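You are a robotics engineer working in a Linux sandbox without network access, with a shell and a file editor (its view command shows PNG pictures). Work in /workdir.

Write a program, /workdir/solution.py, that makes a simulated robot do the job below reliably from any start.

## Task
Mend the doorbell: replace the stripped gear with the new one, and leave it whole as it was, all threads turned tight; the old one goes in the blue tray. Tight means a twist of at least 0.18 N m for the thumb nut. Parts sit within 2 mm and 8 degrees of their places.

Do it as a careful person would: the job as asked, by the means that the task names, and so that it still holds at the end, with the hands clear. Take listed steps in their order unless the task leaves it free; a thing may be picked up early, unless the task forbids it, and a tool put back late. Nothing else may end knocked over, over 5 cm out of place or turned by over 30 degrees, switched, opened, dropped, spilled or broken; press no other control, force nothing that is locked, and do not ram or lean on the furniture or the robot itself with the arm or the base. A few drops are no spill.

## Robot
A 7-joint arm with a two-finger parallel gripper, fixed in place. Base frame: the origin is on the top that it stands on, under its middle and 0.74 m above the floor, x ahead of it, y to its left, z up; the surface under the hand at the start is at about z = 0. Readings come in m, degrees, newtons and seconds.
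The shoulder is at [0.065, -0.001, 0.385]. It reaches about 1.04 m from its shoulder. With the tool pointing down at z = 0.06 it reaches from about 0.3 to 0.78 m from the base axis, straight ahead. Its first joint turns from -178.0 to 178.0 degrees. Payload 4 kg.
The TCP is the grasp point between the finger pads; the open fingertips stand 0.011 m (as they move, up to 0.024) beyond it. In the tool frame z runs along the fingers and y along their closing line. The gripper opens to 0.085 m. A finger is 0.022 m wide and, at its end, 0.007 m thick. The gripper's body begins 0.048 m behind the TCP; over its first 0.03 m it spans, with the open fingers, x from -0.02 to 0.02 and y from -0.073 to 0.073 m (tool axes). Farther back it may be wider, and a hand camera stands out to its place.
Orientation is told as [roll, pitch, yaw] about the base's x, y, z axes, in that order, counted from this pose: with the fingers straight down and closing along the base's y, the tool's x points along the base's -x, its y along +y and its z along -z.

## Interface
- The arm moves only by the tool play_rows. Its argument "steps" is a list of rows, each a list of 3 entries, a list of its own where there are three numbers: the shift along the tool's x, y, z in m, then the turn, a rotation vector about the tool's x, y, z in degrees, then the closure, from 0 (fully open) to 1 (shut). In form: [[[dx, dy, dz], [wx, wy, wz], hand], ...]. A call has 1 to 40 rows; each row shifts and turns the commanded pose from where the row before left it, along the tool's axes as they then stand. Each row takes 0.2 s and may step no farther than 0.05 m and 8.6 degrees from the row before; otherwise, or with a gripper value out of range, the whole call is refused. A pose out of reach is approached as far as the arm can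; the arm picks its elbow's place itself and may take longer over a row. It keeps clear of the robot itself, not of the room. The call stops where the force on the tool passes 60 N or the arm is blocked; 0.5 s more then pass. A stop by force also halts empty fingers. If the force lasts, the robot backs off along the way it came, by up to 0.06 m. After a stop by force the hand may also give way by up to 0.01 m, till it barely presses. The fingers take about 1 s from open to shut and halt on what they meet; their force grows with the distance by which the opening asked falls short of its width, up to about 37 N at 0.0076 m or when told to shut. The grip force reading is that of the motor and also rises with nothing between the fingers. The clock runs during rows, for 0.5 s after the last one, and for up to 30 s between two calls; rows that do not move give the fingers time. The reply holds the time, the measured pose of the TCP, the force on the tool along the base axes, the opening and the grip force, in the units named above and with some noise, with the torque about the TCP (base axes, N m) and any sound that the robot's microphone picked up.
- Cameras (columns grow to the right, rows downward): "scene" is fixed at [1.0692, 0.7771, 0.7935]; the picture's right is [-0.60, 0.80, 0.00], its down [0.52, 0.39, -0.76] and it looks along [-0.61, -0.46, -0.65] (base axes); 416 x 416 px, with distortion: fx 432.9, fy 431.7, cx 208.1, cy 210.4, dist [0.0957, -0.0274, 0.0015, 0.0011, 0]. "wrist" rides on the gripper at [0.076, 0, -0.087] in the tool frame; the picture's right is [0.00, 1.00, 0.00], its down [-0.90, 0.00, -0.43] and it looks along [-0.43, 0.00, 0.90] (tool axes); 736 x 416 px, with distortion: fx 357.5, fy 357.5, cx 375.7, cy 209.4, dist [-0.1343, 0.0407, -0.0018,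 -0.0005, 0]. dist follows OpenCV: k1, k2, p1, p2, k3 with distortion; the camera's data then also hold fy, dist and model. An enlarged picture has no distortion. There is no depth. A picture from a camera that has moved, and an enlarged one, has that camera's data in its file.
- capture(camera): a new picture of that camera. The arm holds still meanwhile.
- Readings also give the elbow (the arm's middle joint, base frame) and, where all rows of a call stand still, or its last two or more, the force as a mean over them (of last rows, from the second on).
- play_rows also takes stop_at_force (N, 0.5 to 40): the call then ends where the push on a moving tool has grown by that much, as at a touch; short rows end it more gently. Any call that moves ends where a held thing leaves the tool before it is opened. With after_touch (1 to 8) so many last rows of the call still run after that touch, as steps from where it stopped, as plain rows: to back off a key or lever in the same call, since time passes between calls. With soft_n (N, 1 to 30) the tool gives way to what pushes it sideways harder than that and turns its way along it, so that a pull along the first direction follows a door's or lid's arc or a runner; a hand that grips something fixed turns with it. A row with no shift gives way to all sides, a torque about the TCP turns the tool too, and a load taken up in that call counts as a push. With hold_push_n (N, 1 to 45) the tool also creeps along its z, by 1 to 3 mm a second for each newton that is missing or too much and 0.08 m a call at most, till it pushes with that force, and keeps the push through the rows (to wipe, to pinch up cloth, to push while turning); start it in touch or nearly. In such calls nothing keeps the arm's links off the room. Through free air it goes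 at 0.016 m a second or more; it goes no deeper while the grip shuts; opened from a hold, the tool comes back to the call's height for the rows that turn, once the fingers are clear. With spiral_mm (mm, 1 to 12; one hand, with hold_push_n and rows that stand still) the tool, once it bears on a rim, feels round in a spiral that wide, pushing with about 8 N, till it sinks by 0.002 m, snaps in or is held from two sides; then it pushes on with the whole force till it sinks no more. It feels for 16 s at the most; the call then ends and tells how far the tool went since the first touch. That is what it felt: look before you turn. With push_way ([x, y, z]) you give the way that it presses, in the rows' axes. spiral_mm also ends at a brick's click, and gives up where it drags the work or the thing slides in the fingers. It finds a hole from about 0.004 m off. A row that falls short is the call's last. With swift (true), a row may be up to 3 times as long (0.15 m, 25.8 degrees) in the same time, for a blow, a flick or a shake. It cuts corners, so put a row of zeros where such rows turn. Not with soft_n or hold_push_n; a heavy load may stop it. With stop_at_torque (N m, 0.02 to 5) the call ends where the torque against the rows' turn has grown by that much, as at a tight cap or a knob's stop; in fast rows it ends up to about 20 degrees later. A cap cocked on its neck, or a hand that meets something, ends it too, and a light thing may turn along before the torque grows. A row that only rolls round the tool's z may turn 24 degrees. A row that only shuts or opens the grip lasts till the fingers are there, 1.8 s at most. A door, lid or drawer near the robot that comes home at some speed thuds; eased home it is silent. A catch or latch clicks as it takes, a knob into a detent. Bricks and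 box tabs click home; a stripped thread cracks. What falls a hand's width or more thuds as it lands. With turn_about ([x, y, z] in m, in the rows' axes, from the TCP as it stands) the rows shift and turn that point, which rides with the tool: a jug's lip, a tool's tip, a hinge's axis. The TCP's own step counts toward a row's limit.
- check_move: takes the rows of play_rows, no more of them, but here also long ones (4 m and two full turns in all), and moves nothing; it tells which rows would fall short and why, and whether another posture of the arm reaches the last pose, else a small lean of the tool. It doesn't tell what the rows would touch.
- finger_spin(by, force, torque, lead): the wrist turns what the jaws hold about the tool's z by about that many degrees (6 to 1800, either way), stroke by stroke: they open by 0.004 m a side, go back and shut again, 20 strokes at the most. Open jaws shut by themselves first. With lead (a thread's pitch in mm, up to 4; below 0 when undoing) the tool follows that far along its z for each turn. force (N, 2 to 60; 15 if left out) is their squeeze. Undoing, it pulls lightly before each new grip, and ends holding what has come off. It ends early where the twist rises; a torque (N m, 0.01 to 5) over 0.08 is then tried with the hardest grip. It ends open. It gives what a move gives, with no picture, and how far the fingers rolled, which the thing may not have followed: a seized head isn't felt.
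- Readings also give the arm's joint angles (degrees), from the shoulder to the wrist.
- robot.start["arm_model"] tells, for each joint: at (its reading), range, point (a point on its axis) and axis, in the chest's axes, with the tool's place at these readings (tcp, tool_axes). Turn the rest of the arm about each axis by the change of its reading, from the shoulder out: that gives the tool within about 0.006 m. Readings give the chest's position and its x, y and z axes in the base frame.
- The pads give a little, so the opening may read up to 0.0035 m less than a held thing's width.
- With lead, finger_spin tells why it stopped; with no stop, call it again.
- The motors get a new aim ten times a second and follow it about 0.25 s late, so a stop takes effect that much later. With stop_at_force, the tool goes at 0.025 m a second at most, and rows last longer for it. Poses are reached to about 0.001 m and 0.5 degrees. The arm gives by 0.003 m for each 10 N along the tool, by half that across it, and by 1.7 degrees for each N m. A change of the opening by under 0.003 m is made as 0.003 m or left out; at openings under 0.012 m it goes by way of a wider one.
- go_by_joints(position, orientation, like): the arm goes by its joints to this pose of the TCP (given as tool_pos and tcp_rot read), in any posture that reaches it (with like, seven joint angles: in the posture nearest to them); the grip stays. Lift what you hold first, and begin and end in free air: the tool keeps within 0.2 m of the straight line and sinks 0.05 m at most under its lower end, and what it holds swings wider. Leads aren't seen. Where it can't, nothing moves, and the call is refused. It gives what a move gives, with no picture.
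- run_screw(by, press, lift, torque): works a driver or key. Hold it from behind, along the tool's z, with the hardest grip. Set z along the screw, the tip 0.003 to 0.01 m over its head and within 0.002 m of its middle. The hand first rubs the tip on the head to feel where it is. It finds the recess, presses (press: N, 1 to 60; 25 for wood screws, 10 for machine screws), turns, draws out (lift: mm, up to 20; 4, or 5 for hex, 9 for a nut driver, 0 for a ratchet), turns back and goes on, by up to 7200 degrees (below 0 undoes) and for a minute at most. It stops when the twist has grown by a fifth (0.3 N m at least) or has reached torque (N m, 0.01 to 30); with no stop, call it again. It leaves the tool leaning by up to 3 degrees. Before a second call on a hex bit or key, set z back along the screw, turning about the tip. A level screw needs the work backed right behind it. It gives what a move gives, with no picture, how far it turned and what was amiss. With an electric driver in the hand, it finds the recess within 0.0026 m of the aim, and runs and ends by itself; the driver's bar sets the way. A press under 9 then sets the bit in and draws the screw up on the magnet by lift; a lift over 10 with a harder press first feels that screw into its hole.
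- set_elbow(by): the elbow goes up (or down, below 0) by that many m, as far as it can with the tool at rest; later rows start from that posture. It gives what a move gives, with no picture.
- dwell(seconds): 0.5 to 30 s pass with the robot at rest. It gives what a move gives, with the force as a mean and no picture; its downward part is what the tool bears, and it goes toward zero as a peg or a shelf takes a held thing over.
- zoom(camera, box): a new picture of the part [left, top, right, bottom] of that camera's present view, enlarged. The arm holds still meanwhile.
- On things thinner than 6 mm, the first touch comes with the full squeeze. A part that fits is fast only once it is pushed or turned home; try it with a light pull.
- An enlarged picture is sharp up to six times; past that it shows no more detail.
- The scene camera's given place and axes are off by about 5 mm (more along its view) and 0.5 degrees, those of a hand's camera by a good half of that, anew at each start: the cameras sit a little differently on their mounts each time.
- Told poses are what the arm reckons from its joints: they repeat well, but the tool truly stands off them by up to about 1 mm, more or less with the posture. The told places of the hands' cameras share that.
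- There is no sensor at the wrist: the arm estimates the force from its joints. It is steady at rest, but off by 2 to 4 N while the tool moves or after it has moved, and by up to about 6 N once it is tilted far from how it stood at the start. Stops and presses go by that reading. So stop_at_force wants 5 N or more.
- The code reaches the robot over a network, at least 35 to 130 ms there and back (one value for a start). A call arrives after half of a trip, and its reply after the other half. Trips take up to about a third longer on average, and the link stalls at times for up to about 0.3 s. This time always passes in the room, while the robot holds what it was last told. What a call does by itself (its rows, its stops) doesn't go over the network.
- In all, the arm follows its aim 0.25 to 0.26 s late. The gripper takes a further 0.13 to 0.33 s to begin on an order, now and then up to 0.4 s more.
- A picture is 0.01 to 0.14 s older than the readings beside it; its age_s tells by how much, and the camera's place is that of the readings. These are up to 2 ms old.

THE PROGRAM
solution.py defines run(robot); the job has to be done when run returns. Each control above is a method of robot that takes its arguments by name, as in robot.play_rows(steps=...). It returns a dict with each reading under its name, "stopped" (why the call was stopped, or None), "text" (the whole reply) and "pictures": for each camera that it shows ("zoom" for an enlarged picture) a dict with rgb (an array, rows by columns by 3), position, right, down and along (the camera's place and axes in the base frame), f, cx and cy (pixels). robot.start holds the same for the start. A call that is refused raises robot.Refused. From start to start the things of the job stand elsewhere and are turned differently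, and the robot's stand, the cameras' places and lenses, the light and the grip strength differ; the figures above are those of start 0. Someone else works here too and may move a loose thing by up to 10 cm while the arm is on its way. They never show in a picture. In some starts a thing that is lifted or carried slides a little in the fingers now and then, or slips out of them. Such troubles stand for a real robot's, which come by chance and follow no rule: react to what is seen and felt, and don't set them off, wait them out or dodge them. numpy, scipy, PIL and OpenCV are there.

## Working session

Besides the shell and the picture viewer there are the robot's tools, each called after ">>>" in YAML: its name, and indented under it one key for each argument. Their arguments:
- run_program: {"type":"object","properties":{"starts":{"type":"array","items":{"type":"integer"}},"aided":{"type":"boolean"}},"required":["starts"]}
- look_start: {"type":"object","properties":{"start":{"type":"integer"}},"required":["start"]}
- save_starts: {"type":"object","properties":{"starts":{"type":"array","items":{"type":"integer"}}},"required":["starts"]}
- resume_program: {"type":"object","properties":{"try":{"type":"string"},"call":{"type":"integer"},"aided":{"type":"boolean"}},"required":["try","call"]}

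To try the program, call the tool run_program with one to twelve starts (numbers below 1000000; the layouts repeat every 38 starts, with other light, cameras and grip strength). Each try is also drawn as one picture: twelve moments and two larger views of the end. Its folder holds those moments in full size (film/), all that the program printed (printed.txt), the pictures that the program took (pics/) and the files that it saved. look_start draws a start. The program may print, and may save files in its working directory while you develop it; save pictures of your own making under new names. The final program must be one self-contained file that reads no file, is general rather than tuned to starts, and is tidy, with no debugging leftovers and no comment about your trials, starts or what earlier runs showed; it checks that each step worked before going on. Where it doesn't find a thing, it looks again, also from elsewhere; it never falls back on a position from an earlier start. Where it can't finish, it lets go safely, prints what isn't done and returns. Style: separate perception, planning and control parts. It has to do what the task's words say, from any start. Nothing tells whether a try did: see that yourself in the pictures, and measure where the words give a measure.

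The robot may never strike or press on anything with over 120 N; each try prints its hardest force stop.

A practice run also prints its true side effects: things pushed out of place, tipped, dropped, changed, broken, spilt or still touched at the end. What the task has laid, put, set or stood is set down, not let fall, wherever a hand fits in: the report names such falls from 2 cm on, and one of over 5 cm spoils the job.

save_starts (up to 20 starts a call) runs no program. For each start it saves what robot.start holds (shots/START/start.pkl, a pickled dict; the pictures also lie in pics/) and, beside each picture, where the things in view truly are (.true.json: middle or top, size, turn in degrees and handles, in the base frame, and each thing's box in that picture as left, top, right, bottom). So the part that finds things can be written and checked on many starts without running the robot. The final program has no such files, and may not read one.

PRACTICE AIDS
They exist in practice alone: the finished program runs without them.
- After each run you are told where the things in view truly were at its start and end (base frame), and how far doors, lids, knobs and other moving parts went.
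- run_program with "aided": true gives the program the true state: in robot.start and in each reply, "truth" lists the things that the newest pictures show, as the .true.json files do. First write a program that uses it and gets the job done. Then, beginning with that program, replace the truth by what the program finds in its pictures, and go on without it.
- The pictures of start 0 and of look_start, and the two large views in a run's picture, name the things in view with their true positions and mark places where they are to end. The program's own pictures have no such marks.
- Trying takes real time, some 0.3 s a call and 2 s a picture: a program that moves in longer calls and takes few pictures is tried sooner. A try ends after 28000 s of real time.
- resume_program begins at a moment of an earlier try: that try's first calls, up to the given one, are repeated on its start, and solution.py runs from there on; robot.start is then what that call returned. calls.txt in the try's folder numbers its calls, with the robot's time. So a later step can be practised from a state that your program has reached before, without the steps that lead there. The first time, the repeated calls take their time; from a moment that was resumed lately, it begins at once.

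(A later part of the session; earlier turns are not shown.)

```bash
cd /workdir; cat dev/src/00_head* dev/src/10_things* dev/src/30_planning*
```

```text
"""Mend the doorbell: take it apart, swap the stripped gear for the new one, and put it together.

The file has five parts: what is known of the things, perception, planning, control, and the job.
Lengths are in metres and angles in degrees, in the base frame unless said otherwise.
"""
import contextlib
import copy
import functools
import itertools
import math
from dataclasses import dataclass, replace

import cv2
import numpy as np
from scipy.optimize import least_squares
from scipy.spatial.transform import Rotation

UP = np.array([0.0, 0.0, 1.0])


class Failure(Exception):
    """The job can't go on."""


class Mishap(Failure):
    """A step went wrong, but may be tried again."""


def turn(axis, degrees):
    return Rotation.from_euler(axis, degrees, degrees=True).as_matrix()


def turn_about(axis, degrees):
    return Rotation.from_rotvec(degrees * np.asarray(axis, float), degrees=True).as_matrix()


def unit(vectors):
    return np.asarray(vectors) / np.linalg.norm(vectors, axis=-1, keepdims=True)


def between(a, b):
    """The angle between two unit vectors."""
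    return math.degrees(math.acos(max(-1.0, min(1.0, float(a @ b)))))


def wrap(angle, period=360.0):
    return (angle + period / 2) % period - period / 2


def heading(degrees):
    return np.array([math.cos(math.radians(degrees)), math.sin(math.radians(degrees))])


def bearing(vector):
    return math.degrees(math.atan2(vector[1], vector[0]))


def at(place, z):
    return np.array([place[0], place[1], z], float)


def apart(a, b):
    return math.hypot(a[0] - b[0], a[1] - b[1])


# ---------------------------------------------------------------------------------------------
# What is known of the things. A thing's origin is the middle of its foot.
# ---------------------------------------------------------------------------------------------

@dataclass(frozen=True, eq=False)
class Pose:
    p: np.ndarray
    R: np.ndarray

    @staticmethod
    def flat(place, z, yaw=0.0):
        return Pose(at(place, z), turn("z", yaw))

    @property
    def yaw(self):
        return bearing(self.R[:, 0])

    @property
    def lean(self):
        """The angle between z and the upward vertical."""
        return between(self.R[:, 2], UP)

    def __matmul__(self, other):
        return Pose(self.p + self.R @ other.p, self.R @ other.R)

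    def inverse(self):
        return Pose(-self.R.T @ self.p, self.R.T)

    def shifted(self, shift):
        return Pose(self.p + shift, self.R)

    def lifted_to(self, z):
        return Pose(at(self.p, z), self.R)

    def place(self, points):
        return self.p + points @ self.R.T


def outside(a, b):
    """The signed distance from a square corner, given how far beyond each of its sides."""
    return np.sqrt(np.maximum(a, 0) ** 2 + np.maximum(b, 0) ** 2) + np.minimum(np.maximum(a, b), 0)


@dataclass(frozen=True)
class Solid:
    """A convex body: a profile of (radius, z) swept round a rectangle with these half sides."""
    profile: tuple
    half: tuple = (0, 0)
    centre: tuple = (0, 0)

    def sides(self):
        """Each stretch of the profile: its two ends and its outward normal."""
        ends = np.array(self.profile)
        for a, b in zip(ends, ends[1:]):
            yield a, b, unit([b[1] - a[1], a[0] - b[0]])

    def distance(self, points):
        x, y = (np.abs(points[..., i] - self.centre[i]) - self.half[i] for i in (0, 1))
        radius, z = outside(x, y), points[..., 2]
        aside = np.max([(radius - a[0]) * n[0] + (z - a[1]) * n[1] for a, _, n in self.sides()], 0)
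        return outside(aside, np.maximum(self.profile[0][1] - z, z - self.profile[-1][1]))

    def hull(self):
        ways = np.array([heading(angle) for angle in range(5, 360, 10)])
        return np.array([at(self.centre + np.sign(way) * self.half + radius * way, z)
                         for radius, z in self.profile for way in ways])


def disc(radius, low, high, x=0.0):
    return Solid(((radius, low), (radius, high)), centre=(x, 0))


def block(length, width, low, high, x=0.0, y=0.0):
    return Solid(((0, low), (0, high)), (length / 2, width / 2), (x, y))


def chain(corners, z, step=0.001):
    """Points along a closed line of edges, each with the edge's way."""
    corners = np.asarray(corners, float)
    rows = []
    for a, b in zip(corners, np.roll(corners, -1, 0)):
        count = max(1, round(np.linalg.norm(b - a) / step))
        rows += [(*(a + (b - a) * (i + 0.5) / count), z, *unit(b - a), 0) for i in range(count)]
    return np.array(rows)


def polygon(radius, sides, z, step=0.001, x=0.0):
    return chain([radius * heading(360 * i / sides) + (x, 0) for i in range(sides)], z, step)


def ring(radius, z, sides=48, x=0.0):
    return polygon(radius / math.cos(math.pi / sides), sides, z, 1.0, x)


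def rectangle(length, width, z, step=0.001):
    return chain(np.array([(1, 1), (-1, 1), (-1, -1), (1, -1)]) * (length / 2, width / 2), z, step)


def square(side, z, step=0.001):
    return rectangle(side, side, z, step)


def uprights(radius, count, low, high, first=0.0):
    """Edges along the axis, at equal turns round it."""
    return [(*(radius * heading(first + 360 * i / count)), z, *UP)
            for i in range(count) for z in np.arange(low, high, 0.0015)]


def teeth(count, tip, z):
    flank = [(tip - 0.0047, 0.0015), (tip - 0.0023, 0.00135), (tip, 0.00035)]
    tooth = [(x, -y) for x, y in flank] + flank[::-1]
    return chain([turn("z", 360 * i / count)[:2, :2] @ corner
                  for i in range(count) for corner in tooth], z, 0.003)


class Shape:
    """A body made of solids, with its sharp edges and the round solids that show a contour."""

    def __init__(self, solids, edges=(), rounded=()):
        self.solids = (*solids, *rounded)
        self.edges = np.vstack([np.empty((0, 6)), *edges])
        self.bands = np.array([(*(a + (b - a) * t), *normal) for solid in rounded
                               for a, b, normal in solid.sides()
                               for t in np.arange(0.0005, math.dist(a, b), 0.001) / math.dist(a, b)])
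        self.hull = np.vstack([solid.hull() for solid in self.solids])
        self.middle = (self.hull.min(0) + self.hull.max(0)) / 2
        self.radius = np.linalg.norm(self.hull - self.middle, axis=1).max()

    @property
    def lever(self):
        """How far most edges lie from the axis."""
        return np.sort(np.hypot(*self.edges[:, :2].T))[3 * len(self.edges) // 4]

    def distance(self, points):
        return np.min([solid.distance(points) for solid in self.solids], axis=0)

    def contour(self, eye):
        """The points at which the line of sight grazes the round solids, with the contour's way."""
        radius, z, out, up = self.bands.reshape(-1, 4).T
        cos = (out * radius + up * (z - eye[2])) / (out * max(math.hypot(*eye[:2]), 1e-6))
        rows = []
        for side in (1, -1):
            angle = math.atan2(eye[1], eye[0]) + side * np.arccos(np.clip(cos, -1, 1))
            x, y = np.cos(angle), np.sin(angle)
            points = np.stack([radius * x, radius * y, z], -1)
            ways = np.cross(np.stack([out * x, out * y, up], -1), unit(eye - points))
            rows.append(np.hstack([points, ways])[np.abs(cos) < 1])
        return np.vstack(rows)

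    def outline(self, eye):
        """The points and ways of the edges that are seen from a place in the body's own frame."""
        return self.outline_from(*(0.015 * np.rint(eye / 0.015)))

    @functools.lru_cache(maxsize=1500)
    def outline_from(self, *eye):
        rows = np.vstack([self.edges, self.contour(np.array(eye))])
        depths = 0.001 * 1.6 ** np.arange(1, 9)[:, None, None]
        rays = rows[:, :3] + depths * unit(eye - rows[:, :3])
        return np.float32(rows[self.distance(rays).min(0) > -0.0002])


@dataclass(frozen=True)
class Band:
    """Where the fingers can take a part, closing across its axis."""
    z: float            # over the part's foot
    depth: float        # the fingertips reach this far past it
    width: float
    grips: tuple        # turns from the part's x to the tool's x
    x: float = 0.0      # from the part's axis


@dataclass(frozen=True, eq=False)
class Part:
    name: str
    shape: Shape
    colour: str
    symmetry: float     # the shape repeats after this turn
    bands: tuple        # it is put on the bell by the first; the others serve to shift it
    seat_z: float       # of its foot, in the whole bell
    clear_z: float      # of its foot, just free of what it is put on

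    @property
    def height(self):
        return 2 * self.shape.middle[2]

    @property
    def radius(self):
        return np.hypot(*self.shape.hull[:, :2].T).max()

    def middle(self, pose):
        return pose.place(self.shape.middle)

    def lowest(self, pose):
        return pose.place(self.shape.hull)[:, 2].min()

    def seated(self, pose):
        """The level pose at the height of its seat that is nearest to this one."""
        return Pose.flat(self.middle(pose), self.seat_z, pose.yaw)


NUT_SHAPE = Shape(
    [],
    [polygon(0.013, 12, 0.014), polygon(0.013, 12, 0.004), ring(0.008, 0, 32), ring(0.004, 0, 16)],
    [disc(0.008, 0, 0.004), disc(0.0125, 0.004, 0.014),
     Solid(((0.0088, 0.014), (0.0088, 0.017), (0.008, 0.0195), (0.0055, 0.023), (0.002, 0.0249)))])
GONG_SHAPE = Shape(
    [],
    [ring(0.012, 0.046), ring(0.013, 0.045), ring(0.013, 0.036), ring(0.0032, 0.046, 16),
     ring(0.0525, 0, 72), ring(0.051, 0, 72)],
    [Solid(((0.013, 0.036), (0.013, 0.045), (0.012, 0.046))),
     Solid(((0.0525, 0), (0.052, 0.008), (0.0485, 0.017), (0.042, 0.025), (0.03, 0.032),
            (0.013, 0.036)))])
STRIKER_SHAPE = Shape(
    [block(0.0276, 0.0276, 0.0012, 0.0088), block(0.0766, 0.014, 0, 0.0025),
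     *(disc(0.0079, 0.0025, 0.007, x) for x in (-0.0337, 0.0337)), disc(0.001, 0, 0.01)],
    [square(0.0276, 0.0091), square(0.0276, 0.0007), square(0.021, 0.01), square(0.021, 0),
     square(0.0182, 0.0088), square(0.0182, 0.0012),
     *(ring(r, z, sides, x) for x in (-0.0337, 0.0337) for r, z, sides in
       ((0.003, 0.0089, 16), (0.0079, 0.0067, 32))),
     [row for row in rectangle(0.0766, 0.014, 0.0005, 0.0015) if abs(row[0]) > 0.015]])
PINION_SHAPE = Shape(
    [disc(0.0115, 0, 0.0095), block(0.018, 0.018, 0.013, 0.022), block(0.016, 0.016, 0.022, 0.023),
     disc(0.0135, 0.004, 0.005)],
    [ring(0.0169, 0.0126, 72), ring(0.0169, 0.0094, 72), ring(0.0073, 0.023), ring(0.0073, 0),
     square(0.018, 0.022), square(0.016, 0.023), square(0.018, 0.0128), teeth(12, 0.0135, 0),
     uprights(0.0135, 12, 0.001, 0.008), uprights(0.0125, 4, 0.014, 0.022, 45)],
    [disc(0.0169, 0.0094, 0.0126)])
GEAR_SHAPE = Shape(
    [disc(0.018, 0.001, 0.007), disc(0.013, 0, 0.008)],
    [teeth(16, 0.018, z) for z in (0, 0.008)] + [square(0.0096, z, 0.0008) for z in (0, 0.008)]
    + [square(0.0074, z, 0.0008) for z in (0.001, 0.007)])

ANY_WAY = tuple(range(0, 360, 15))
TOOTH_GAPS = tuple(11.25 * i for i in range(1, 32, 2))
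BY_FLATS = tuple(grip for grip in TOOTH_GAPS if abs(wrap(grip, 90)) < 12)   # of a gear's hole
NUT = Part("thumb nut", NUT_SHAPE, "steel", 30,
           (Band(0.009, 0.0057, 0.025, ANY_WAY[1::2]),), 0.082, 0.0915)
GONG = Part("gong", GONG_SHAPE, "brass", 0, (Band(0.042, 0.0043, 0.026, ANY_WAY),), 0.036, 0.0915)
STRIKER = Part("striker", STRIKER_SHAPE, "red", 180,
               (*(Band(z, 0.0035, 0.028, (0, 180)) for z in (0.006, 0.003)),
                *(Band(0.0045, 0.003, 0.016, (0, 180), x) for x in (-0.0337, 0.0337))),
               0.040, 0.0915)
PINION = Part("pinion", PINION_SHAPE, "steel", 90,
              (Band(0.0185, 0.0035, 0.018, ANY_WAY[::6]), Band(0.0112, 0.005, 0.034, ANY_WAY)),
              0.027, 0.0915)
NEW_GEAR = Part("new gear", GEAR_SHAPE, "brass", 90,
                (Band(0.0045, 0.0035, 0.0355, BY_FLATS), Band(0.0045, 0.0035, 0.0355, TOOTH_GAPS)),
                0.027, 0.037)
OLD_GEAR = replace(NEW_GEAR, name="stripped gear", colour="brown")

BOARD_TOP, PLATE_TOP, POST_TOP = 0.019, 0.024, 0.092
BASE = Shape(
    [block(0.168, 0.136, 0, BOARD_TOP), block(0.222, 0.022, 0, 0.006), disc(0.059, 0, PLATE_TOP)],
    [rectangle(0.168, 0.136, BOARD_TOP, 0.003)])
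POST = Shape([disc(0.007, 0, 0.072), disc(0.003, 0, POST_TOP)])
SPINDLE = Shape([block(0.007, 0.007, 0, 0.036)])
GEAR_DISTANCE = 0.029           # from the post to the spindle
PITCH = 0.001                   # of the nut's thread
THREAD_TURN = 6 * 360 + 9       # from tight to free

TRAY_SIZE = (0.14, 0.10)
TRAY_FLOOR, TRAY_RIM = 0.004, 0.025
TRAY = Shape([block(*TRAY_SIZE, 0, TRAY_FLOOR),
              *(block(0.008, TRAY_SIZE[1], 0, TRAY_RIM, x=x) for x in (-0.067, 0.067)),
              *(block(TRAY_SIZE[0], 0.008, 0, TRAY_RIM, y=y) for y in (-0.047, 0.047))])

SHEET_WIDTH, SHEET_HEIGHT = 0.42, 0.265     # the leaflet, which leans back on a stand
SHEET_LEAN, SHEET_DEPTH = 0.134, 0.195


# ---------------------------------------------------------------------------------------------
# Planning
# ---------------------------------------------------------------------------------------------

SHOULDER = np.array([0.06, 0.0, 0.385])
UPPER_ARM, FOREARM, HAND_LENGTH = 0.421, 0.314, 0.31
LEAST_STRETCH, FULL_STRETCH = 0.25, 0.708       # from the shoulder to the wrist's middle
WRIST_BEND, WRIST_TURN = 108, 150
TIP = 0.0235            # the fingertips stand this far beyond the TCP
HALF_FINGER, WRIST_RADIUS = 0.011, 0.05
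SLACK = 0.014           # the fingers pass a part this much wider than they grip it
PAD_CORNERS = ((0.004, 0.005), (0.006, 0.0015), (0.008, 0.0025))    # off the middle, behind the tip
MOST_TILT = 60
GONG_TILT = 72          # what it takes to set down a gong so that it falls on its rim
CLUTTER_TOP = 0.03      # taken for the height of whatever the map shows that isn't table
LOOSE_TOP = 0.051       # over any part that lies on the table
HIGH = 0.33             # the hand passes over the leaflet at this height


def tool_pose(place, z, facing, tilt=0.0):
    """The fingers down and the camera on the side of facing, to which the fingers lean by tilt."""
    return Pose(at(place, z), turn("z", facing) @ turn("y", -tilt) @ np.diag([1.0, -1.0, -1.0]))


def tilt_of(tool):
    return 180 - tool.lean


def upright(tool):
    return tool_pose(tool.p, tool.p[2], tool.yaw)


def outward(place):
    return bearing(np.asarray(place)[:2] - SHOULDER[:2])


def across(pose):
    """The way to face, of the two at right angles to a thing's x, that turns the wrist less."""
    return outward(pose.p) + wrap(pose.yaw + 90 - outward(pose.p), 180)


def wrist_turn(tool):
    return wrap(tool.yaw - outward(tool.p))


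def wrist(tool):
    return tool.p - HAND_LENGTH * tool.R[:, 2]


def in_reach(tool, spare=0.0):
    """Whether the arm gets there with its elbow up."""
    reach = wrist(tool) - SHOULDER
    stretch = np.linalg.norm(reach)
    if not LEAST_STRETCH + spare < stretch < FULL_STRETCH - spare:
        return False
    droop = math.acos((stretch ** 2 + FOREARM ** 2 - UPPER_ARM ** 2) / (2 * stretch * FOREARM))
< truncated lines 392-421 >
...swing) @ first @ Rotation.from_rotvec(t * bend).as_matrix())
            for t in np.arange(1, count + 1) / count]


def finger_points(opening):
    """Points on both faces of the fingers, in the tool's frame."""
    z = np.linspace(-0.048, TIP, 10)
    inner = np.full_like(z, opening / 2)
    thickness = (0.073 - opening / 2, 0.032, 0.018, 0.007)
    outer = inner + np.interp(z, (-0.048, -0.025, 0.005, TIP), thickness)
    x = np.interp(z, (-0.025, 0.005), (0.02, HALF_FINGER))
    return np.vstack([np.c_[i * x, j * y, z] for y in (inner, (inner + outer) / 2, outer)
                      for i in (-1, 0, 1) for j in (-1, 1)])


def low_corner(tool):
    """The lower end of the edge that the fingertips make when they are shut."""
    return tool.place(np.array([-math.copysign(HALF_FINGER, tool.R[2, 0]), 0, TIP]))


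BODY_POINTS = np.array(     # on the gripper's palm and sides, the camera and the wrist
    [(x, y, -0.048) for x in steps(0.02, 0.01) for y in steps(0.07, 0.01)]
    + [(x, y, -0.08) for x in (-0.04, 0.04) for y in steps(0.06, 0.02)]
    + list(itertools.product((0.055, 0.075, 0.095), steps(0.045, 0.015), (-0.07, -0.11)))
    + [at(WRIST_RADIUS * heading(angle), z)
       for angle in range(0, 360, 30) for z in np.linspace(-0.08, -0.36, 12)])


def hand_points(opening):
    return np.vstack([finger_points(opening), BODY_POINTS])


def arm_points(tool, hand):
    """The hand's points at a pose of the tool, and points under the forearm."""
    forearm = wrist(tool) + np.linspace(0, 0.4, 9)[:, None] * (SHOULDER - wrist(tool))
    return np.vstack([tool.place(hand), forearm - 0.045 * UP])


class Room:
    """What stands on the table: a map of it, and the poses of the things that are known."""

    def __init__(self, base, mosaic):
        self.grid = mosaic.grid
        self.leaflet = mosaic.leaflet()
        self.fixed = {BASE: base}
        self.parts = {}     # those that aren't held
        self.centre_bell(base.lifted_to(NUT.seat_z))
        table = mosaic.coloured("table")
        known = (mosaic.coloured("brass") + mosaic.coloured("blue")
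                 + (self.distance(BASE, self.grid.plane(0)) < 0.012))
        self.bare = self.distances(table > 0.7, 3)
        self.uncluttered = self.distances(table + known > 0.15, 3)
        self.inland = self.distances(table + known > 0.5, 9)    # from edges and big things

    def centre_bell(self, nut):
        """Puts the whole bell under its nut."""
        self.bell = nut.p[:2]
        self.fixed[BASE] = self.fixed[POST] = base = Pose(at(nut.p, 0), self.fixed[BASE].R)
        self.parts.update({part: base.lifted_to(part.seat_z) for part in (GONG, PINION)})
        self.parts[NUT] = nut

    @staticmethod
    def distances(free, speck):
        """For each cell, how far the nearest patch lies that isn't free and is no mere speck."""
        free = cv2.morphologyEx(free.astype(np.uint8), cv2.MORPH_CLOSE, np.ones((speck, speck)))
        free = np.pad(free[1:-1, 1:-1], 1)
        return (cv2.distanceTransform(free, cv2.DIST_L2, 5) - 0.5) * CELL

    def bodies(self, but=None):
        yield from self.fixed.items()
        yield from ((part.shape, pose) for part, pose in self.parts.items() if part is not but)

    def distance(self, shape, points):
        return shape.distance(self.fixed[shape].inverse().place(points))

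    def ground(self, points):
        """The height of what a part would lie on at these places."""
        z = np.zeros(points.shape[:-1])
        for shape, level in ((TRAY, TRAY_FLOOR), (BASE, BOARD_TOP), (BASE, PLATE_TOP)):
            z[self.distance(shape, points * (1, 1, 0) + (level - 0.001) * UP) < 0] = level
        return z

    def skims(self, tool):
        """Whether the tool is tilted, with a corner of its fingers just over the ground."""
        corner = low_corner(tool)
        return tilt_of(tool) > 5 and corner[2] - self.ground(corner) < 0.004

    def post_gap(self, tool):
        """How far the post's tip is from the wrist; it is too thin for the hand's points to find."""
        x, y, z = tool.inverse().place(at(self.bell, POST_TOP))
        return outside(math.hypot(x, y) - WRIST_RADIUS, z + 0.075)

    def leaflet_gap(self, points):
        if self.leaflet is None:
            return np.full(points.shape[:-1], 1.0)
        x, y, z = np.moveaxis(self.leaflet.inverse().place(points), -1, 0)
        front = (SHEET_LEAN * z - SHEET_HEIGHT * y) / math.hypot(SHEET_LEAN, SHEET_HEIGHT)
        aside = np.maximum(np.abs(x) - SHEET_WIDTH / 2, 0)
        return np.hypot(aside, np.max([front, y - SHEET_DEPTH, z - SHEET_HEIGHT, 0 * z], axis=0))

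    def gap(self, points, but=None, most=0.01):
        """How far points are from the low things, up to a limit; the table doesn't count."""
        clutter = np.hypot(self.grid.read(self.uncluttered, points),
                           np.maximum(points[..., 2] - CLUTTER_TOP, 0))
        gap = np.minimum(clutter, most)
        for shape, pose in self.bodies(but):
            local = pose.inverse().place(points)
            near = np.linalg.norm(local - shape.middle, axis=-1) < shape.radius + most
            if near.any():
                gap[near] = np.minimum(gap[near], shape.distance(local[near]))
        return gap

    def headroom(self, points):
        """How far points have to rise to pass freely over the low things."""
        rise = LOOSE_TOP - points[:, 2].min()
        for shape, pose in self.bodies():
            hull, middle = pose.place(shape.hull), pose.place(shape.middle)
            spread = np.linalg.norm((hull - middle)[:, :2], axis=1).max()
            near = np.linalg.norm((points - middle)[:, :2], axis=1) < max(spread + 0.02, 0.055)
            if near.any():
                rise = max(rise, hull[:, 2].max() + 0.012 - points[near, 2].min())
        return rise

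    def hover(self, part, pose):
        """How far a part at this pose is over the nearest likely support."""
        middle = part.middle(pose)
        lowest = min(pose.place(part.shape.hull), key=lambda point: point[2])
        levels = list(self.ground(np.array([middle, lowest])))
        seat = SPINDLE if part.shape is GEAR_SHAPE else POST
        if seat in self.fixed and apart(middle, self.fixed[seat].p) < 0.006:
            levels.append(part.seat_z)
        return min((lowest[2] - level for level in levels), key=abs)

    def at_rest(self, part, pose):
        """A measured pose, set level where it nearly is, and down on a support that is near."""
        if pose.lean < 7:
            middle = part.middle(pose)
            pose = Pose.flat(middle, middle[2] - part.height / 2, pose.yaw)
        hover = self.hover(part, pose)
        return pose.shifted(-hover * UP) if abs(hover) < 0.005 else pose

    def hiding_places(self, part, mosaic):
        """Where a map shows a part's colour that nothing known accounts for, likeliest first."""
        cells = mosaic.grid.plane(0)
        ground = self.ground(cells)
        on_table = (self.grid.read(self.uncluttered, cells) > 0) & (self.distance(BASE, cells) > 0)
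        allowed = (self.leaflet_gap(cells) > 0) & (on_table | (ground > 0))
        for other, pose in self.parts.items():
            if other.colour == part.colour:
                allowed &= mosaic.grid.distance(other.middle(pose)) > other.radius + 0.004
        return [at(place, self.ground(at(place, 0)) + part.height / 2)
                for place in mosaic.spot(part, ground + part.height / 2, allowed)]

    def neighbours(self, part, pose):
        """The parts that were laid aside and now lie close to this one."""
        return [other for other, there in self.parts.items()
                if other is not OLD_GEAR and apart(there.p, self.bell) > 2 * GEAR_DISTANCE
                and apart(there.p, pose.p) < part.radius + other.radius + 0.02]


def footing(part, hold, tool):
    """The height of what meets the ground first: the held part or a fingertip."""
    return min(part.lowest(tool @ hold), low_corner(tool)[2])


def resting_tilt(part, hold):
    """The tool's tilt that sets a held part down most nearly upright, and the part's lean then."""
    if abs(hold.R[1, 2]) > 0.7:     # held by its ends
        return 0, 90
    swing = math.degrees(math.atan2(hold.R[0, 2], -hold.R[2, 2]))
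    most = GONG_TILT if part is GONG else MOST_TILT
    for tilt in np.linspace(np.clip(swing, -most, most), 0, 13):
        tool = tool_pose((0, 0), 0, 0, tilt)
        if tool.place(BODY_POINTS)[:, 2].min() > footing(part, hold, tool) + 0.012:
            break
    return tilt, abs(swing - tilt)


def resting_tool(part, hold, spot, facing):
    """The tool's pose at which a held part stands on a spot."""
    tool = tool_pose((0, 0), 0, facing, resting_tilt(part, hold)[0])
    return tool.shifted(spot - at(part.middle(tool @ hold), footing(part, hold, tool)))


@dataclass(frozen=True, eq=False)
class Grasp:
    width: float
    grip: float     # the turn about the part's axis
    hold: Pose      # of the part in the tool's frame
    plain: bool     # by the part's first band, with the fingers along its axis
    cost: float

    def tool(self, pose):
        return pose @ self.hold.inverse()


@functools.cache
def grasps(part):
    """All ways to hold a part; those cost less that let it be set upright with a deep grip."""
    found = []

    def add(width, tool, grips, cost, hollow=False):
        fingers = np.vstack([finger_points(width + extra) for extra in (0.003, SLACK)])
        if hollow or part.shape.distance(tool.place(fingers)).min() > 0.0004:
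            cost += 5 * (cost > 0) + resting_tilt(part, tool.inverse())[1] / 2
            found.extend(Grasp(width, grip, (Pose.flat((0, 0), 0, grip) @ tool).inverse(),
                               cost < 1, cost) for grip in grips)

    for rank, band in enumerate(part.bands):
        pads = [(0, band.depth), *PAD_CORNERS, *((-x, depth) for x, depth in PAD_CORNERS)]
        for swing, (x, depth) in itertools.product(range(-170, 180, 10), pads):
            tool = tool_pose((band.x, 0), band.z, 0, swing) @ Pose.flat((-x, 0), depth - TIP)
            add(band.width, tool, band.grips, rank + abs(swing) / 20 + 700 * abs(x))
    if part.radius < 0.02:
        for side in (90, -90):
            tool = Pose(part.shape.middle, turn("x", side)) @ Pose.flat((0, 0), 0.007 - TIP)
            add(part.height, tool, ANY_WAY, 5)
    if part is GONG:    # where it lies on its back, it is pinched by its wall
        for y in (-0.051, 0.051):
            tool = tool_pose((0, y), 0.005, 0, 130) @ Pose.flat((-0.0045, 0), 0.008 - TIP)
            add(0.005, tool, ANY_WAY, 5, hollow=True)
    return found


def plan_grasp(room, part, pose, liked=None, shunned=()):
    """The best grasp of a part where it lies, or None. Tools near the shunned ones come last."""
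    options = []
    for grasp in grasps(part):
        tool = grasp.tool(pose)
        if tilt_of(tool) < MOST_TILT and abs(tool.R[2, 1]) < 0.6:
            cost = (grasp.cost + tilt_of(tool) / 8 + abs(wrist_turn(tool)) / 100
                    + 2 * (liked is not None and grasp.grip != liked)
                    + 12 * sum(np.abs(tool.R - other.R).max() < 0.3 for other in shunned))
            options.append((cost, grasp, tool))
    least, chosen = math.inf, None
    for cost, grasp, tool in sorted(options, key=lambda option: option[0]):
        if cost >= least:
            break
        back = tool.shifted(-0.08 * tool.R[:, 2])
        within = tool.place(finger_points(0.5 * grasp.width))
        if not (in_reach(tool) and in_reach(back) and room.post_gap(tool) > 0
                and room.distance(TRAY, within).min() > 0):
            continue
        coming = arm_points(tool, hand_points(grasp.width + SLACK))
        coming = np.vstack([coming, coming - 0.03 * tool.R[:, 2]])
        points = np.vstack([coming, tool.place(finger_points(grasp.width))])
        tall = room.leaflet_gap(points).min()
        if points[:, 2].min() < 0.0005 or tall < 0.006 or room.gap(points, part).min() < 0.0005:
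            continue
        side_room = room.gap(coming + 0.007 * UP, part).min()
        cost += 300 * max(0.025 - tall, 0) + 1500 * max(0.007 - side_room, 0)
        if cost < least:
            least, chosen = cost, grasp
    return chosen


def plan_spot(room, part, hold, hand, facing, shunned=()):
    """A spot on bare table near the bell for a held part, and the way that the tool then faces."""
    cells = room.grid.plane(0.005)
    spare = np.minimum(room.bare, room.gap(cells, most=0.1) - 0.012) - max(part.radius, 0.03)
    cost = room.grid.distance(room.bell) + 4 * np.maximum(0.03 - spare, 0)
    cost += 2 * np.maximum(0.13 - room.inland, 0)
    for place in shunned:
        spare[room.grid.distance(place) < 0.04] = 0
    for place in room.grid.peaks(np.where(spare > 0.004, 2 - cost, 0), 0, 0.015, 400):
        for change in (0, 30, -30, 60, -60, 90, -90, 135, -135, 180):
            tool = resting_tool(part, hold, at(place, 0), facing + change)
            poses = [tool, tool.shifted(0.08 * UP), upright(tool)]
            if all(in_reach(pose, 0.01) and room.leaflet_gap(arm_points(pose, hand)).min() > 0.03
                   and min(room.post_gap(pose), *room.gap(pose.place(hand))) > 0.008
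                   for pose in poses):
                return at(place, 0), facing + change
    raise Failure(f"there is no free place for the {part.name}")


def plan_route(room, start, goal, hand):
    """Tool poses that lead the hand's points over the low things and round the leaflet to goal.

    Where it can, the tool is tilted only at the two ends, as swinging it about winds up the wrist.
    """
    def along(route):
        return [route[0]] + [pose for leg in zip(route, route[1:]) for pose in path(*leg, 0.02, 15)]

    def leaflet_gap(poses):
        return room.leaflet_gap(np.vstack([arm_points(pose, hand) for pose in poses])).min()

    first, last = righted(start), righted(goal)
    middle = at((start.p + goal.p) / 2, min(start.p[2], goal.p[2]))
    asides = [Pose(middle + at(size * heading(angle), 0), last.R)
              for size in (0.06, 0.12, 0.18) for angle in range(0, 360, 45)]
    for detour in [[first, last], [last], [first], []] + [[aside] for aside in asides]:
        level = [pose.lifted_to(0) for pose in (start, *detour, goal)]
        z = room.headroom(np.vstack([pose.place(hand) for pose in along(level)]))
        route = [pose.lifted_to(max(z, pose.p[2])) for pose in (start, *detour, goal)]
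        poses = along(route)
        needed = min(0.025, 0.8 * leaflet_gap([route[0], route[-1]]))
        if all(map(in_reach, poses[1:-1])) and leaflet_gap(poses) >= needed:
            return route + [goal]
    top = HIGH - TIP - min(pose.lifted_to(0).place(hand)[:, 2].min() for pose in (start, goal))
    ends = [pose.lifted_to(top) for pose in (start, goal)]
    return [*filter(in_reach, ends[:1]), *map(righted, ends), *filter(in_reach, ends[1:]), goal]
```

```bash
cd /workdir; cat dev/src/50_job.py
```

```text
# ---------------------------------------------------------------------------------------------
# The job
# ---------------------------------------------------------------------------------------------

TIGHT = 0.25        # N m, with a margin over what is asked
STROKE = 250        # of the wrist, in turning the nut
NUT_BAND = NUT.bands[0]
NUT_GRIP_Z = NUT_BAND.z - NUT_BAND.depth + TIP      # of the TCP over the nut's foot
NUT_OPENING = NUT_BAND.width + SLACK
THREAD_END = NUT.seat_z + PITCH * THREAD_TURN / 360
NUDGES = ((0, 0, 0), (0, 0, 0), (0.001, 0, 2), (-0.001, 0, -2), (0, 0.001, -4), (0, -0.001, 4))


def is_at(seen, seat):
    """Whether a part that was looked for lies on its seat, as far as one view can tell."""
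    return seen is not None and apart(seen.p, seat.p) < 0.0025 and abs(seen.p[2] - seat.p[2]) < 0.003


class Job:
    def __init__(self, robot):
        self.robot = robot
        self.arm = Arm(robot)
        self.camera = Camera(self.arm)
        self.room = None
        self.wood = None        # the hues of the table
        self.seats = {}         # for each part's shape, its pose on the bell
        self.grips = {}         # and the grip at which it was taken from there

    # Getting about

    def hand(self):
        """Points on the hand and on what it holds, in the tool's frame."""
        load = [self.arm.hold.place(self.arm.held.shape.hull)] if self.arm.held else []
        return np.vstack([hand_points(self.arm.width), *load])

    def travel(self, goal):
        if self.room is None:
            return self.arm.move(self.arm.aim.lifted_to(max(HIGH, self.arm.aim.p[2])), goal)
        if self.arm.wound:
            aloft = righted(self.arm.aim.lifted_to(HIGH + 0.09))
            self.arm.move(*plan_route(self.room, self.arm.aim, aloft, self.hand()))
            self.arm.unwind(aloft.p)
        self.arm.move(*plan_route(self.room, self.arm.aim, goal, self.hand()))

    def way_out(self, tool):
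        return UP if self.arm.held else -tool.R[:, 2]

    def over(self, tool):
        """The pose on the way out from this one at which the hand is free to move about."""
        way = self.way_out(tool)
        return tool.shifted(way * max(0.03, self.room.headroom(tool.place(self.hand())) / way[2]))

    def rise(self):
        self.arm.move(self.over(self.arm.aim))

    def stances(self, place, lowest, turns):
        """Takes the hand round over a place, higher up where the leaflet is in the way."""
        side = 1 if wrist_turn(self.arm.aim) > 0 else -1
        for angle in turns:
            for z in np.linspace(lowest, HIGH, 7):
                near = nearest_in_reach(place, z)
                tool = tool_pose(near, z, outward(near) + side * angle)
                if z == HIGH or self.room.leaflet_gap(arm_points(tool, self.hand())).min() > 0.025:
                    break
            self.travel(tool)
            yield

    def look_round(self, place, z=HIGH, turns=(144, 72, 0, -72, -144)):
        if not self.arm.held:
            self.arm.open(FULL_OPENING)
        return [self.camera.wide() for _ in self.stances(place, z, turns)]

    def search(self, place):
        """Maps of the table: first round a place, then from over the bell and all about it."""
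        yield Mosaic(self.look_round(place, 0.17), self.wood, place, 0.3)
        bell = self.room.bell
        for centre in [bell] + [bell + 0.2 * heading(outward(bell) + a) for a in (90, -90, 180)]:
            yield Mosaic(self.look_round(centre), self.wood, centre, 0.45)

    # Learning where things are

    def wide_views(self):
        yield View(self.robot.start["pictures"]["scene"])
        for angle in (0, 40, -40, 80, -80):
            yield from self.look_round(0.55 * heading(angle), turns=(60, -60))
            yield View(self.robot.capture(camera="scene")["pictures"]["scene"])

    def find_bell(self):
        """The bell's place, and views from over it."""
        for view in self.wide_views():
            for place in spot_bell(view):
                views = self.look_round(place)
                seen = [p for view in views for p in spot_bell(view) if apart(p, place) < 0.08]
                if len(seen) >= 3:
                    return np.median(seen, axis=0), views
        raise Failure("the doorbell wasn't found")

    def measure_nut(self, place):
        """Looks at the nut from three sides, which gives the bell's axis and the camera's mount."""
        guess = Pose.flat(place, NUT.seat_z)
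        for z in (0.145, 0.155, 0.15):
            views = [self.camera.close(NUT.middle(guess), 0.032)
                     for _ in self.stances(place, z, (STROKE / 2, 0, -STROKE / 2))]
            poses, scores = zip(*(fit(view, NUT.shape, guess, 0.014, 15, 0.01) for view in views))
            axis, mount, misfit = solve_mount(views, poses, NUT.seat_z)
            if min(scores) > SURE and misfit < 0.0015:
                self.camera.mount = mount
                return Pose.flat(axis, NUT.seat_z, poses[0].yaw)
        raise Failure("the thumb nut wasn't made out")

    def note_tray(self, mosaic, least=0.75):
        """Takes the tray's pose from a map, and tells whether that shows it well enough."""
        tray, score = mosaic.tray()
        if score > least:
            self.room.fixed[TRAY] = tray
        return score > least

    def find_tray(self, mosaics):
        if not any(self.note_tray(mosaic, 0.5) for mosaic in mosaics):
            raise Failure("the blue tray wasn't found")
        return self.room.fixed[TRAY]

    def survey(self):
        bell, views = self.find_bell()
        self.wood = np.median([table_hues(view, bell) for view in views], axis=0)
        overview = Mosaic(views, self.wood, bell, 0.45)
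        self.room = Room(Pose.flat(bell, 0, base_yaw(views, bell)), overview)
        self.find_tray(itertools.chain([overview], self.search(bell)))
        nut = self.measure_nut(bell)
        self.room.centre_bell(nut)
        self.seats[NUT.shape] = nut.lifted_to(THREAD_END)

    def inspect(self, part, point):
        """Looks from three sides for a part that lies in any way near a point."""
        views = [self.camera.close(point + 0.01 * UP, part.shape.radius + 0.02)
                 for _ in self.stances(point, 0.15, (120, 0, -120))]
        views = [view for view in views if view.shows(point)]
        if len(views) < 2:
            return None
        pose, score = locate(views, part, point)
        return self.room.at_rest(part, pose) if score > FAIRLY_SURE else None

    def guesses(self, part):
        """Where a part may lie: first where it was last seen, then wherever a search finds it."""
        last = self.room.parts.pop(part, None)
        yield last
        for mosaic in self.search((last or self.arm.parted or self.arm.aim).p):
            self.note_tray(mosaic)
            for point in self.room.hiding_places(part, mosaic):
                yield self.inspect(part, point)

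    def sight(self, part, guess, shift, spin, rise=0.0):
        """A close look at a part: its pose, or None where it isn't near the guess."""
        view = self.camera.close(part.middle(guess), part.radius + shift + 0.005)
        pose, score = fit(view, part.shape, guess, shift, min(spin, part.symmetry / 2), rise)
        return pose if score > SURE else None

    def first_sight(self, part):
        """The pose of the part that is now the topmost on the bell, level or knocked askew."""
        bell, yaw = self.room.bell, self.room.fixed[BASE].yaw
        for angle in (0, 60, -60):
            self.travel(self.over(tool_pose(bell, part.seat_z + TIP, outward(bell) + angle)))
            self.arm.open(part.bands[0].width + SLACK)
            if part is OLD_GEAR:
                view = self.camera.close(at(bell, part.seat_z), GEAR_DISTANCE + 0.024)
                guesses = [Pose.flat(bell + GEAR_DISTANCE * heading(side), part.seat_z, side)
                           for side in yaw + np.arange(0, 360, 90)]
                pose, score = best(fit(view, part.shape, guess, 0.005, 10) for guess in guesses)
                pose = pose if score > SURE else None
            else:
                pose = self.sight(part, Pose.flat(bell, part.seat_z, yaw), 0.003, 180)
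            if pose:
                return pose
        pose = self.inspect(part, at(bell, part.seat_z))
        if pose is None:
            raise Failure(f"the {part.name} wasn't made out on the bell")
        return pose

    def find(self, part, shunned=()):
        """Brings the open hand over a part; gives the part's pose and how to grasp it."""
        for guess in filter(None, self.guesses(part)):
            grasp = plan_grasp(self.room, part, guess, self.grips.get(part.shape), shunned)
            if grasp is None:
                self.make_room(part, guess)
                continue
            self.room.parts[part] = guess
            self.travel(self.over(grasp.tool(guess)))
            self.arm.open(grasp.width + SLACK)
            doubtful = abs(self.room.hover(part, guess)) > 0.001
            pose = self.sight(part, guess, 0.006, 9, 0.012 * doubtful)
            if pose:
                self.room.parts[part] = self.room.at_rest(part, pose)
                return self.room.parts[part], grasp
            del self.room.parts[part]
        raise Failure(f"the {part.name} wasn't found within reach")

    def check_hold(self):
        """Looks at the held part, which may have slid or swung between the fingers."""
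        part, tool, guess = self.arm.held, self.arm.pose, self.arm.carried
        view = self.camera.close(part.middle(guess), part.radius + 0.01)
        spin = min(14, part.symmetry / 2)
        pose, score = fit(view, part.shape, guess, 0.006, spin, 0.008, 12, [tool.R[:, 1]])
        if score < SURE:
            return
        if between(pose.R[:, 2], guess.R[:, 2]) < 2.5:
            R = guess.R @ turn("z", (guess.inverse() @ pose).yaw)
            level = Pose(part.middle(pose) - R @ part.shape.middle, R)
            slid = abs(level.p[2] - guess.p[2]) > 0.001
            pose, _ = fit(view, part.shape, level if slid else level.lifted_to(guess.p[2]),
                          0.002, min(spin, 2), 0.002 * slid)
        self.arm.hold = tool.inverse() @ pose

    # Handling

    def let_go(self):
        self.arm.open(min(FULL_OPENING, max(self.arm.width + SLACK, 0.03)))

    def pick(self, part, pose, grasp):
        """Comes down on a part, grips it and lifts it; tells whether that worked."""
        tool = grasp.tool(pose)
        way = tool.R[:, 2]
        self.arm.settle(tool.shifted(way * (way @ (self.arm.aim.p - tool.p))))
        if self.arm.feel(way, tool, 8) > 0.003:
            return False
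        if self.room.skims(tool):   # only a corner takes the part, so it has to go all the way down
            self.arm.feel(-UP, tool, 6, 0.008)
            self.arm.move(self.arm.aim.lifted_to(self.arm.pose.p[2] + 0.001))
        if self.arm.shut(grasp.width):
            seen = self.sight(part, pose, 0.004, 14)
            if seen or not grasp.plain:
                if part is not NEW_GEAR and part.shape not in self.grips:
                    self.seats[part.shape] = part.seated(seen or pose)
                    self.grips[part.shape] = grasp.grip
                self.arm.take(part, self.arm.pose.inverse() @ seen if seen else grasp.hold)
                del self.room.parts[part]
                if self.arm.feel(UP, self.over(self.arm.aim), 12) < 0.006:
                    return True
                self.arm.feel(-UP, tool, 8)
                self.room.parts[part] = pose
        self.arm.open(grasp.width + SLACK)
        return False

    def pick_up(self, part):
        """Picks a part up in whatever way it can, and tells whether that is fit to put it on."""
        if self.arm.held:
            self.park()
        shunned = []
        for _ in range(6):
            pose, grasp = self.find(part, shunned)
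            if self.pick(part, pose, grasp):
                return grasp.plain and pose.lean < 1
            self.rise()
            shunned.append(grasp.tool(pose))
            if len(shunned) % 2 == 0:
                del self.room.parts[part]
        raise Failure(f"the {part.name} couldn't be picked up")

    def make_room(self, part, pose):
        """Shifts a part that keeps the fingers from this one, if there is such."""
        for other in self.room.neighbours(part, pose):
            if plan_grasp(self.room, other, self.room.parts[other]):
                self.room.parts[part] = pose
                self.pick_up(other)
                self.park()
                raise Mishap(f"the {other.name} was in the way")

    def fetch(self, part):
        """Picks a part up squarely; where it lies badly, it is first shifted or stood upright."""
        if not any(self.pick_up(part) for _ in range(6)):
            raise Failure(f"the {part.name} couldn't be stood upright")

    def release(self, pose):
        """Lets go of the held part; gives its pose as it is then seen, if that is near this one."""
        part = self.arm.held
        self.let_go()
        self.room.parts[part] = pose
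        self.rise()
        seen = self.sight(part, pose, 0.005, 10, 0.008)
        if seen:
            self.room.parts[part] = self.room.at_rest(part, seen)
        return seen

    def set_down(self, spot, facing):
        """Sets the held part on a spot, and tells whether it met the ground there."""
        part = self.arm.held
        self.travel(self.over(resting_tool(part, self.arm.hold, spot, facing)))
        self.check_hold()
        tool = resting_tool(part, self.arm.hold, spot, facing)
        self.arm.move(tool.lifted_to(self.arm.aim.p[2]))
        if not -0.007 < self.arm.feel(-UP, tool, 6, 0.009) < 0.005:
            self.rise()
            return False
        pose = self.arm.carried
        if not self.release(Pose.flat(part.middle(pose), spot[2], pose.yaw)) or pose.lean > 25:
            del self.room.parts[part]
        return True

    def park(self):
        part, shunned = self.arm.held, []
        for _ in range(4):
            spot, facing = plan_spot(self.room, part, self.arm.hold, hand_points(self.arm.width),
                                     self.arm.aim.yaw, shunned)
            if self.set_down(spot, facing):
                return
            shunned.append(spot)
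        raise Failure(f"the {part.name} couldn't be set down")

    def slide_on(self, seat):
        """Lowers the held part to a seat; where it doesn't go on, it is laid aside again."""
        part = self.arm.held
        self.travel(self.over(seat @ self.arm.hold.inverse()))
        for x, y, yaw in NUDGES:
            self.check_hold()
            tool = Pose.flat(seat.p[:2] + (x, y), seat.p[2], seat.yaw + yaw) @ self.arm.hold.inverse()
            above = tool.shifted((part.clear_z + 0.006 - seat.p[2]) * UP)
            self.arm.move(above.lifted_to(self.arm.aim.p[2]))
            self.arm.settle(above)
            if self.arm.feel(-UP, tool, 8, 0.004) < 0.002:
                return
            self.arm.feel(UP, above, 12)
        self.park()
        raise Mishap(f"the {part.name} didn't go on")

    # The nut

    def nut_tool(self, turned, side):
        """The tool on the nut when that is turned so far from tight, at one end of a stroke."""
        z = NUT.seat_z + NUT_GRIP_Z + PITCH * np.clip(turned, 0, THREAD_TURN) / 360
        return tool_pose(self.room.bell, z, outward(self.room.bell) + side * STROKE / 2)

    def grip_nut(self, tool):
        self.arm.move(tool)
        if not self.arm.shut(NUT_BAND.width):
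            raise Mishap("the thumb nut isn't between the fingers")

    def unscrew(self):
        tool = self.nut_tool(0, -1)
        self.travel(self.over(tool))
        self.arm.open(NUT_OPENING)
        self.arm.feel(-UP, tool, 8)
        for turned in range(STROKE, 2 * THREAD_TURN, STROKE):
            self.grip_nut(self.nut_tool(turned - STROKE, -1))
            self.arm.roll(-STROKE)
            tool = self.nut_tool(turned, 1)
            if turned > THREAD_TURN:
                self.arm.move(tool)
                if self.arm.feel(UP, tool.shifted(0.008 * UP), 7) < 0.002:
                    self.arm.take(NUT, tool_pose((0, 0), NUT_GRIP_Z, 15).inverse())
                    self.grips[NUT.shape] = None
                    del self.room.parts[NUT]
                    return
                self.arm.move(tool)
            self.arm.open(NUT_OPENING)
            self.arm.roll(STROKE)
        raise Failure("the thumb nut didn't come off")

    def start_nut(self):
        """Sets the held nut on the end of the thread and gives it its first stroke."""
        bell, yaw = self.room.bell, self.nut_tool(0, 1).yaw - self.arm.hold.inverse().yaw
        yaw += wrap(self.seats[NUT.shape].yaw - yaw, NUT.symmetry)
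        self.slide_on(Pose.flat(bell, THREAD_END, yaw))
        pressed = self.arm.carried.p[2] - 0.001
        self.arm.move(*(Pose.flat(bell, pressed - PITCH * a / 360, yaw - a) @ self.arm.hold.inverse()
                        for a in np.linspace(0, STROKE, 33)))
        self.room.parts[NUT] = self.arm.carried

    def run_down(self, turned):
        """Turns the nut home from so far out and on, and tells whether it then bears the twist."""
        self.arm.open(NUT_OPENING)
        self.arm.move(self.nut_tool(turned, -1))
        for left in range(turned, -120, -STROKE):
            self.arm.roll(-STROKE)
            self.grip_nut(self.nut_tool(left, 1))
            self.arm.roll(STROKE)
            self.arm.open(NUT_OPENING)
        self.arm.move(self.nut_tool(0, 0))
        return self.arm.twist_home(TIGHT, PITCH)

    # The steps, each for one part

    def get_ready(self, part):
        _, grasp = self.find(part)
        if not grasp.plain:
            self.pick_up(part)
            self.park()

    def take_off(self, part):
        """Ends with the part in the fingers."""
        if part is NUT and part.shape not in self.grips:
            return self.unscrew()
        if part.shape not in self.seats:
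            self.room.parts[part] = self.first_sight(part)
            self.seats[part.shape] = part.seated(self.room.parts[part])
            if part is OLD_GEAR:
                self.room.fixed[SPINDLE] = self.seats[part.shape].lifted_to(0)
        self.fetch(part)

    def lay_aside(self, part):
        self.take_off(part)
        self.park()
        if part not in self.room.parts:
            raise Mishap(f"the {part.name} doesn't lie where it was set down")

    def look_at_tray(self):
        """The tray's pose as seen from over it."""
        tray = self.room.fixed[TRAY]
        for _ in range(4):
            self.travel(tool_pose(tray.p, 0.15, across(tray)))
            here = Mosaic([self.camera.wide()], self.wood, tray.p, 0.25)
            last, tray = tray, self.find_tray(itertools.chain([here], self.search(tray.p)))
            if apart(last.p, tray.p) < 0.02:
                return tray
        raise Failure("the blue tray doesn't stay in its place")

    def scrap(self, part):
        """The part comes down beside the post, so that it passes low over the tray."""
        tray, bell = self.look_at_tray(), self.room.bell
        self.take_off(part)
        self.travel(self.over(tool_pose(bell + 0.11 * unit(tray.p[:2] - bell), 0, across(tray))))
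        if self.set_down(at(tray.p, TRAY_FLOOR), across(tray)) and part in self.room.parts:
            place = self.look_at_tray().inverse().place(self.room.parts[part].p)
            if (np.abs(place[:2]) < np.array(TRAY_SIZE) / 2 - part.radius).all():
                return
        raise Mishap(f"the {part.name} doesn't lie in the tray")

    def put_on(self, part):
        """The part is turned so that the hand stands much as it did in taking it off."""
        self.fetch(part)
        seat = self.seats[part.shape]
        change = self.grips[part.shape] - self.arm.hold.inverse().yaw
        change -= wrap(change, part.symmetry or 180)
        seat = Pose.flat(seat.p, part.seat_z, seat.yaw + change)
        self.slide_on(seat)
        pose = self.release(seat)
        if not is_at(pose, seat) or abs(wrap(pose.yaw - seat.yaw)) > 7:
            raise Mishap(f"the {part.name} doesn't sit right")

    def reseat(self, part):
        if self.is_off(part) or not is_at(self.find(part)[0], self.seats[part.shape]):
            self.put_on(part)

    def screw_on(self, part):
        self.fetch(part)
        self.start_nut()
        tight = any(self.run_down(turned) for turned in [THREAD_TURN - STROKE] + 7 * [0])
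        self.arm.open(NUT_OPENING)
        self.rise()
        seat = Pose.flat(self.room.bell, part.seat_z)
        seated = is_at(self.sight(part, seat, 0.004, 15, 0.008), seat)
        if not (tight or seated):
            raise Mishap(f"the {part.name} didn't take the thread")
        if not (tight and seated):
            raise Failure(f"the {part.name} " + ("stands too high" if tight else "didn't come tight"))

    def persist(self, step, part):
        """Does a step, and begins it anew after a mishap."""
        for again in range(6):
            try:
                if again:
                    self.recover(step, part)
                return step(part)
            except Mishap as mishap:
                print(f"Held up, as {mishap}.")
        raise Failure(f"the {part.name} went amiss too often")

    def is_off(self, part):
        shape = part.shape
        return shape in self.grips and not is_at(self.room.parts.get(part), self.seats[shape])

    def recover(self, step, part):
        """Frees the hand. A part that was lost over its seat is first looked for there."""
        if not self.arm.held:
            self.let_go()
            seat = self.seats.get(part.shape)
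            if seat and apart(self.arm.pose.p, seat.p) < 0.01:
                self.room.parts.setdefault(part, seat)
        self.arm.feel(UP, self.over(upright(self.arm.aim)), 20)
        if (step, part) == (self.put_on, GONG):     # it may have knocked the striker askew
            self.lay_aside(GONG)
            self.persist(self.reseat, STRIKER)

    def withdraw(self):
        """Sets down what is held, and takes the open hand up and away."""
        if self.room is None:
            return
        if self.arm.held:
            with contextlib.suppress(Failure):
                self.park()
        if self.arm.held:
            self.arm.feel(-UP, self.arm.aim.lifted_to(0), 6)
        self.let_go()
        self.arm.feel(UP, self.over(upright(self.arm.aim)), 20)
        self.arm.move(self.arm.aim.lifted_to(max(0.22, self.arm.aim.p[2])))


def run(robot):
    job = Job(robot)
    undone = [("find", job.get_ready, NEW_GEAR)]
    undone += [("take off", job.lay_aside, part) for part in (NUT, GONG, STRIKER, PINION)]
    undone += [("lay in the tray", job.scrap, OLD_GEAR)]
    undone += [("put on", job.put_on, part) for part in (NEW_GEAR, PINION, STRIKER, GONG)]
    undone += [("screw on", job.screw_on, NUT)]
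    try:
        job.survey()
        for words, step, part in list(undone):
            try:
                job.persist(step, part)
                undone.remove((words, step, part))
            except Failure as failure:
                if part is not OLD_GEAR or not job.is_off(part):
                    raise
                print(f"Going on, though {failure}.")
    except (Failure, robot.Refused) as failure:
        print(f"Stopped, as {failure}.")
    with contextlib.suppress(Failure, robot.Refused):
        job.withdraw()
    if undone:
        print("Not done:", "; ".join(f"{words} the {part.name}" for words, _, part in undone))
    else:
        print("The doorbell is mended.")
```

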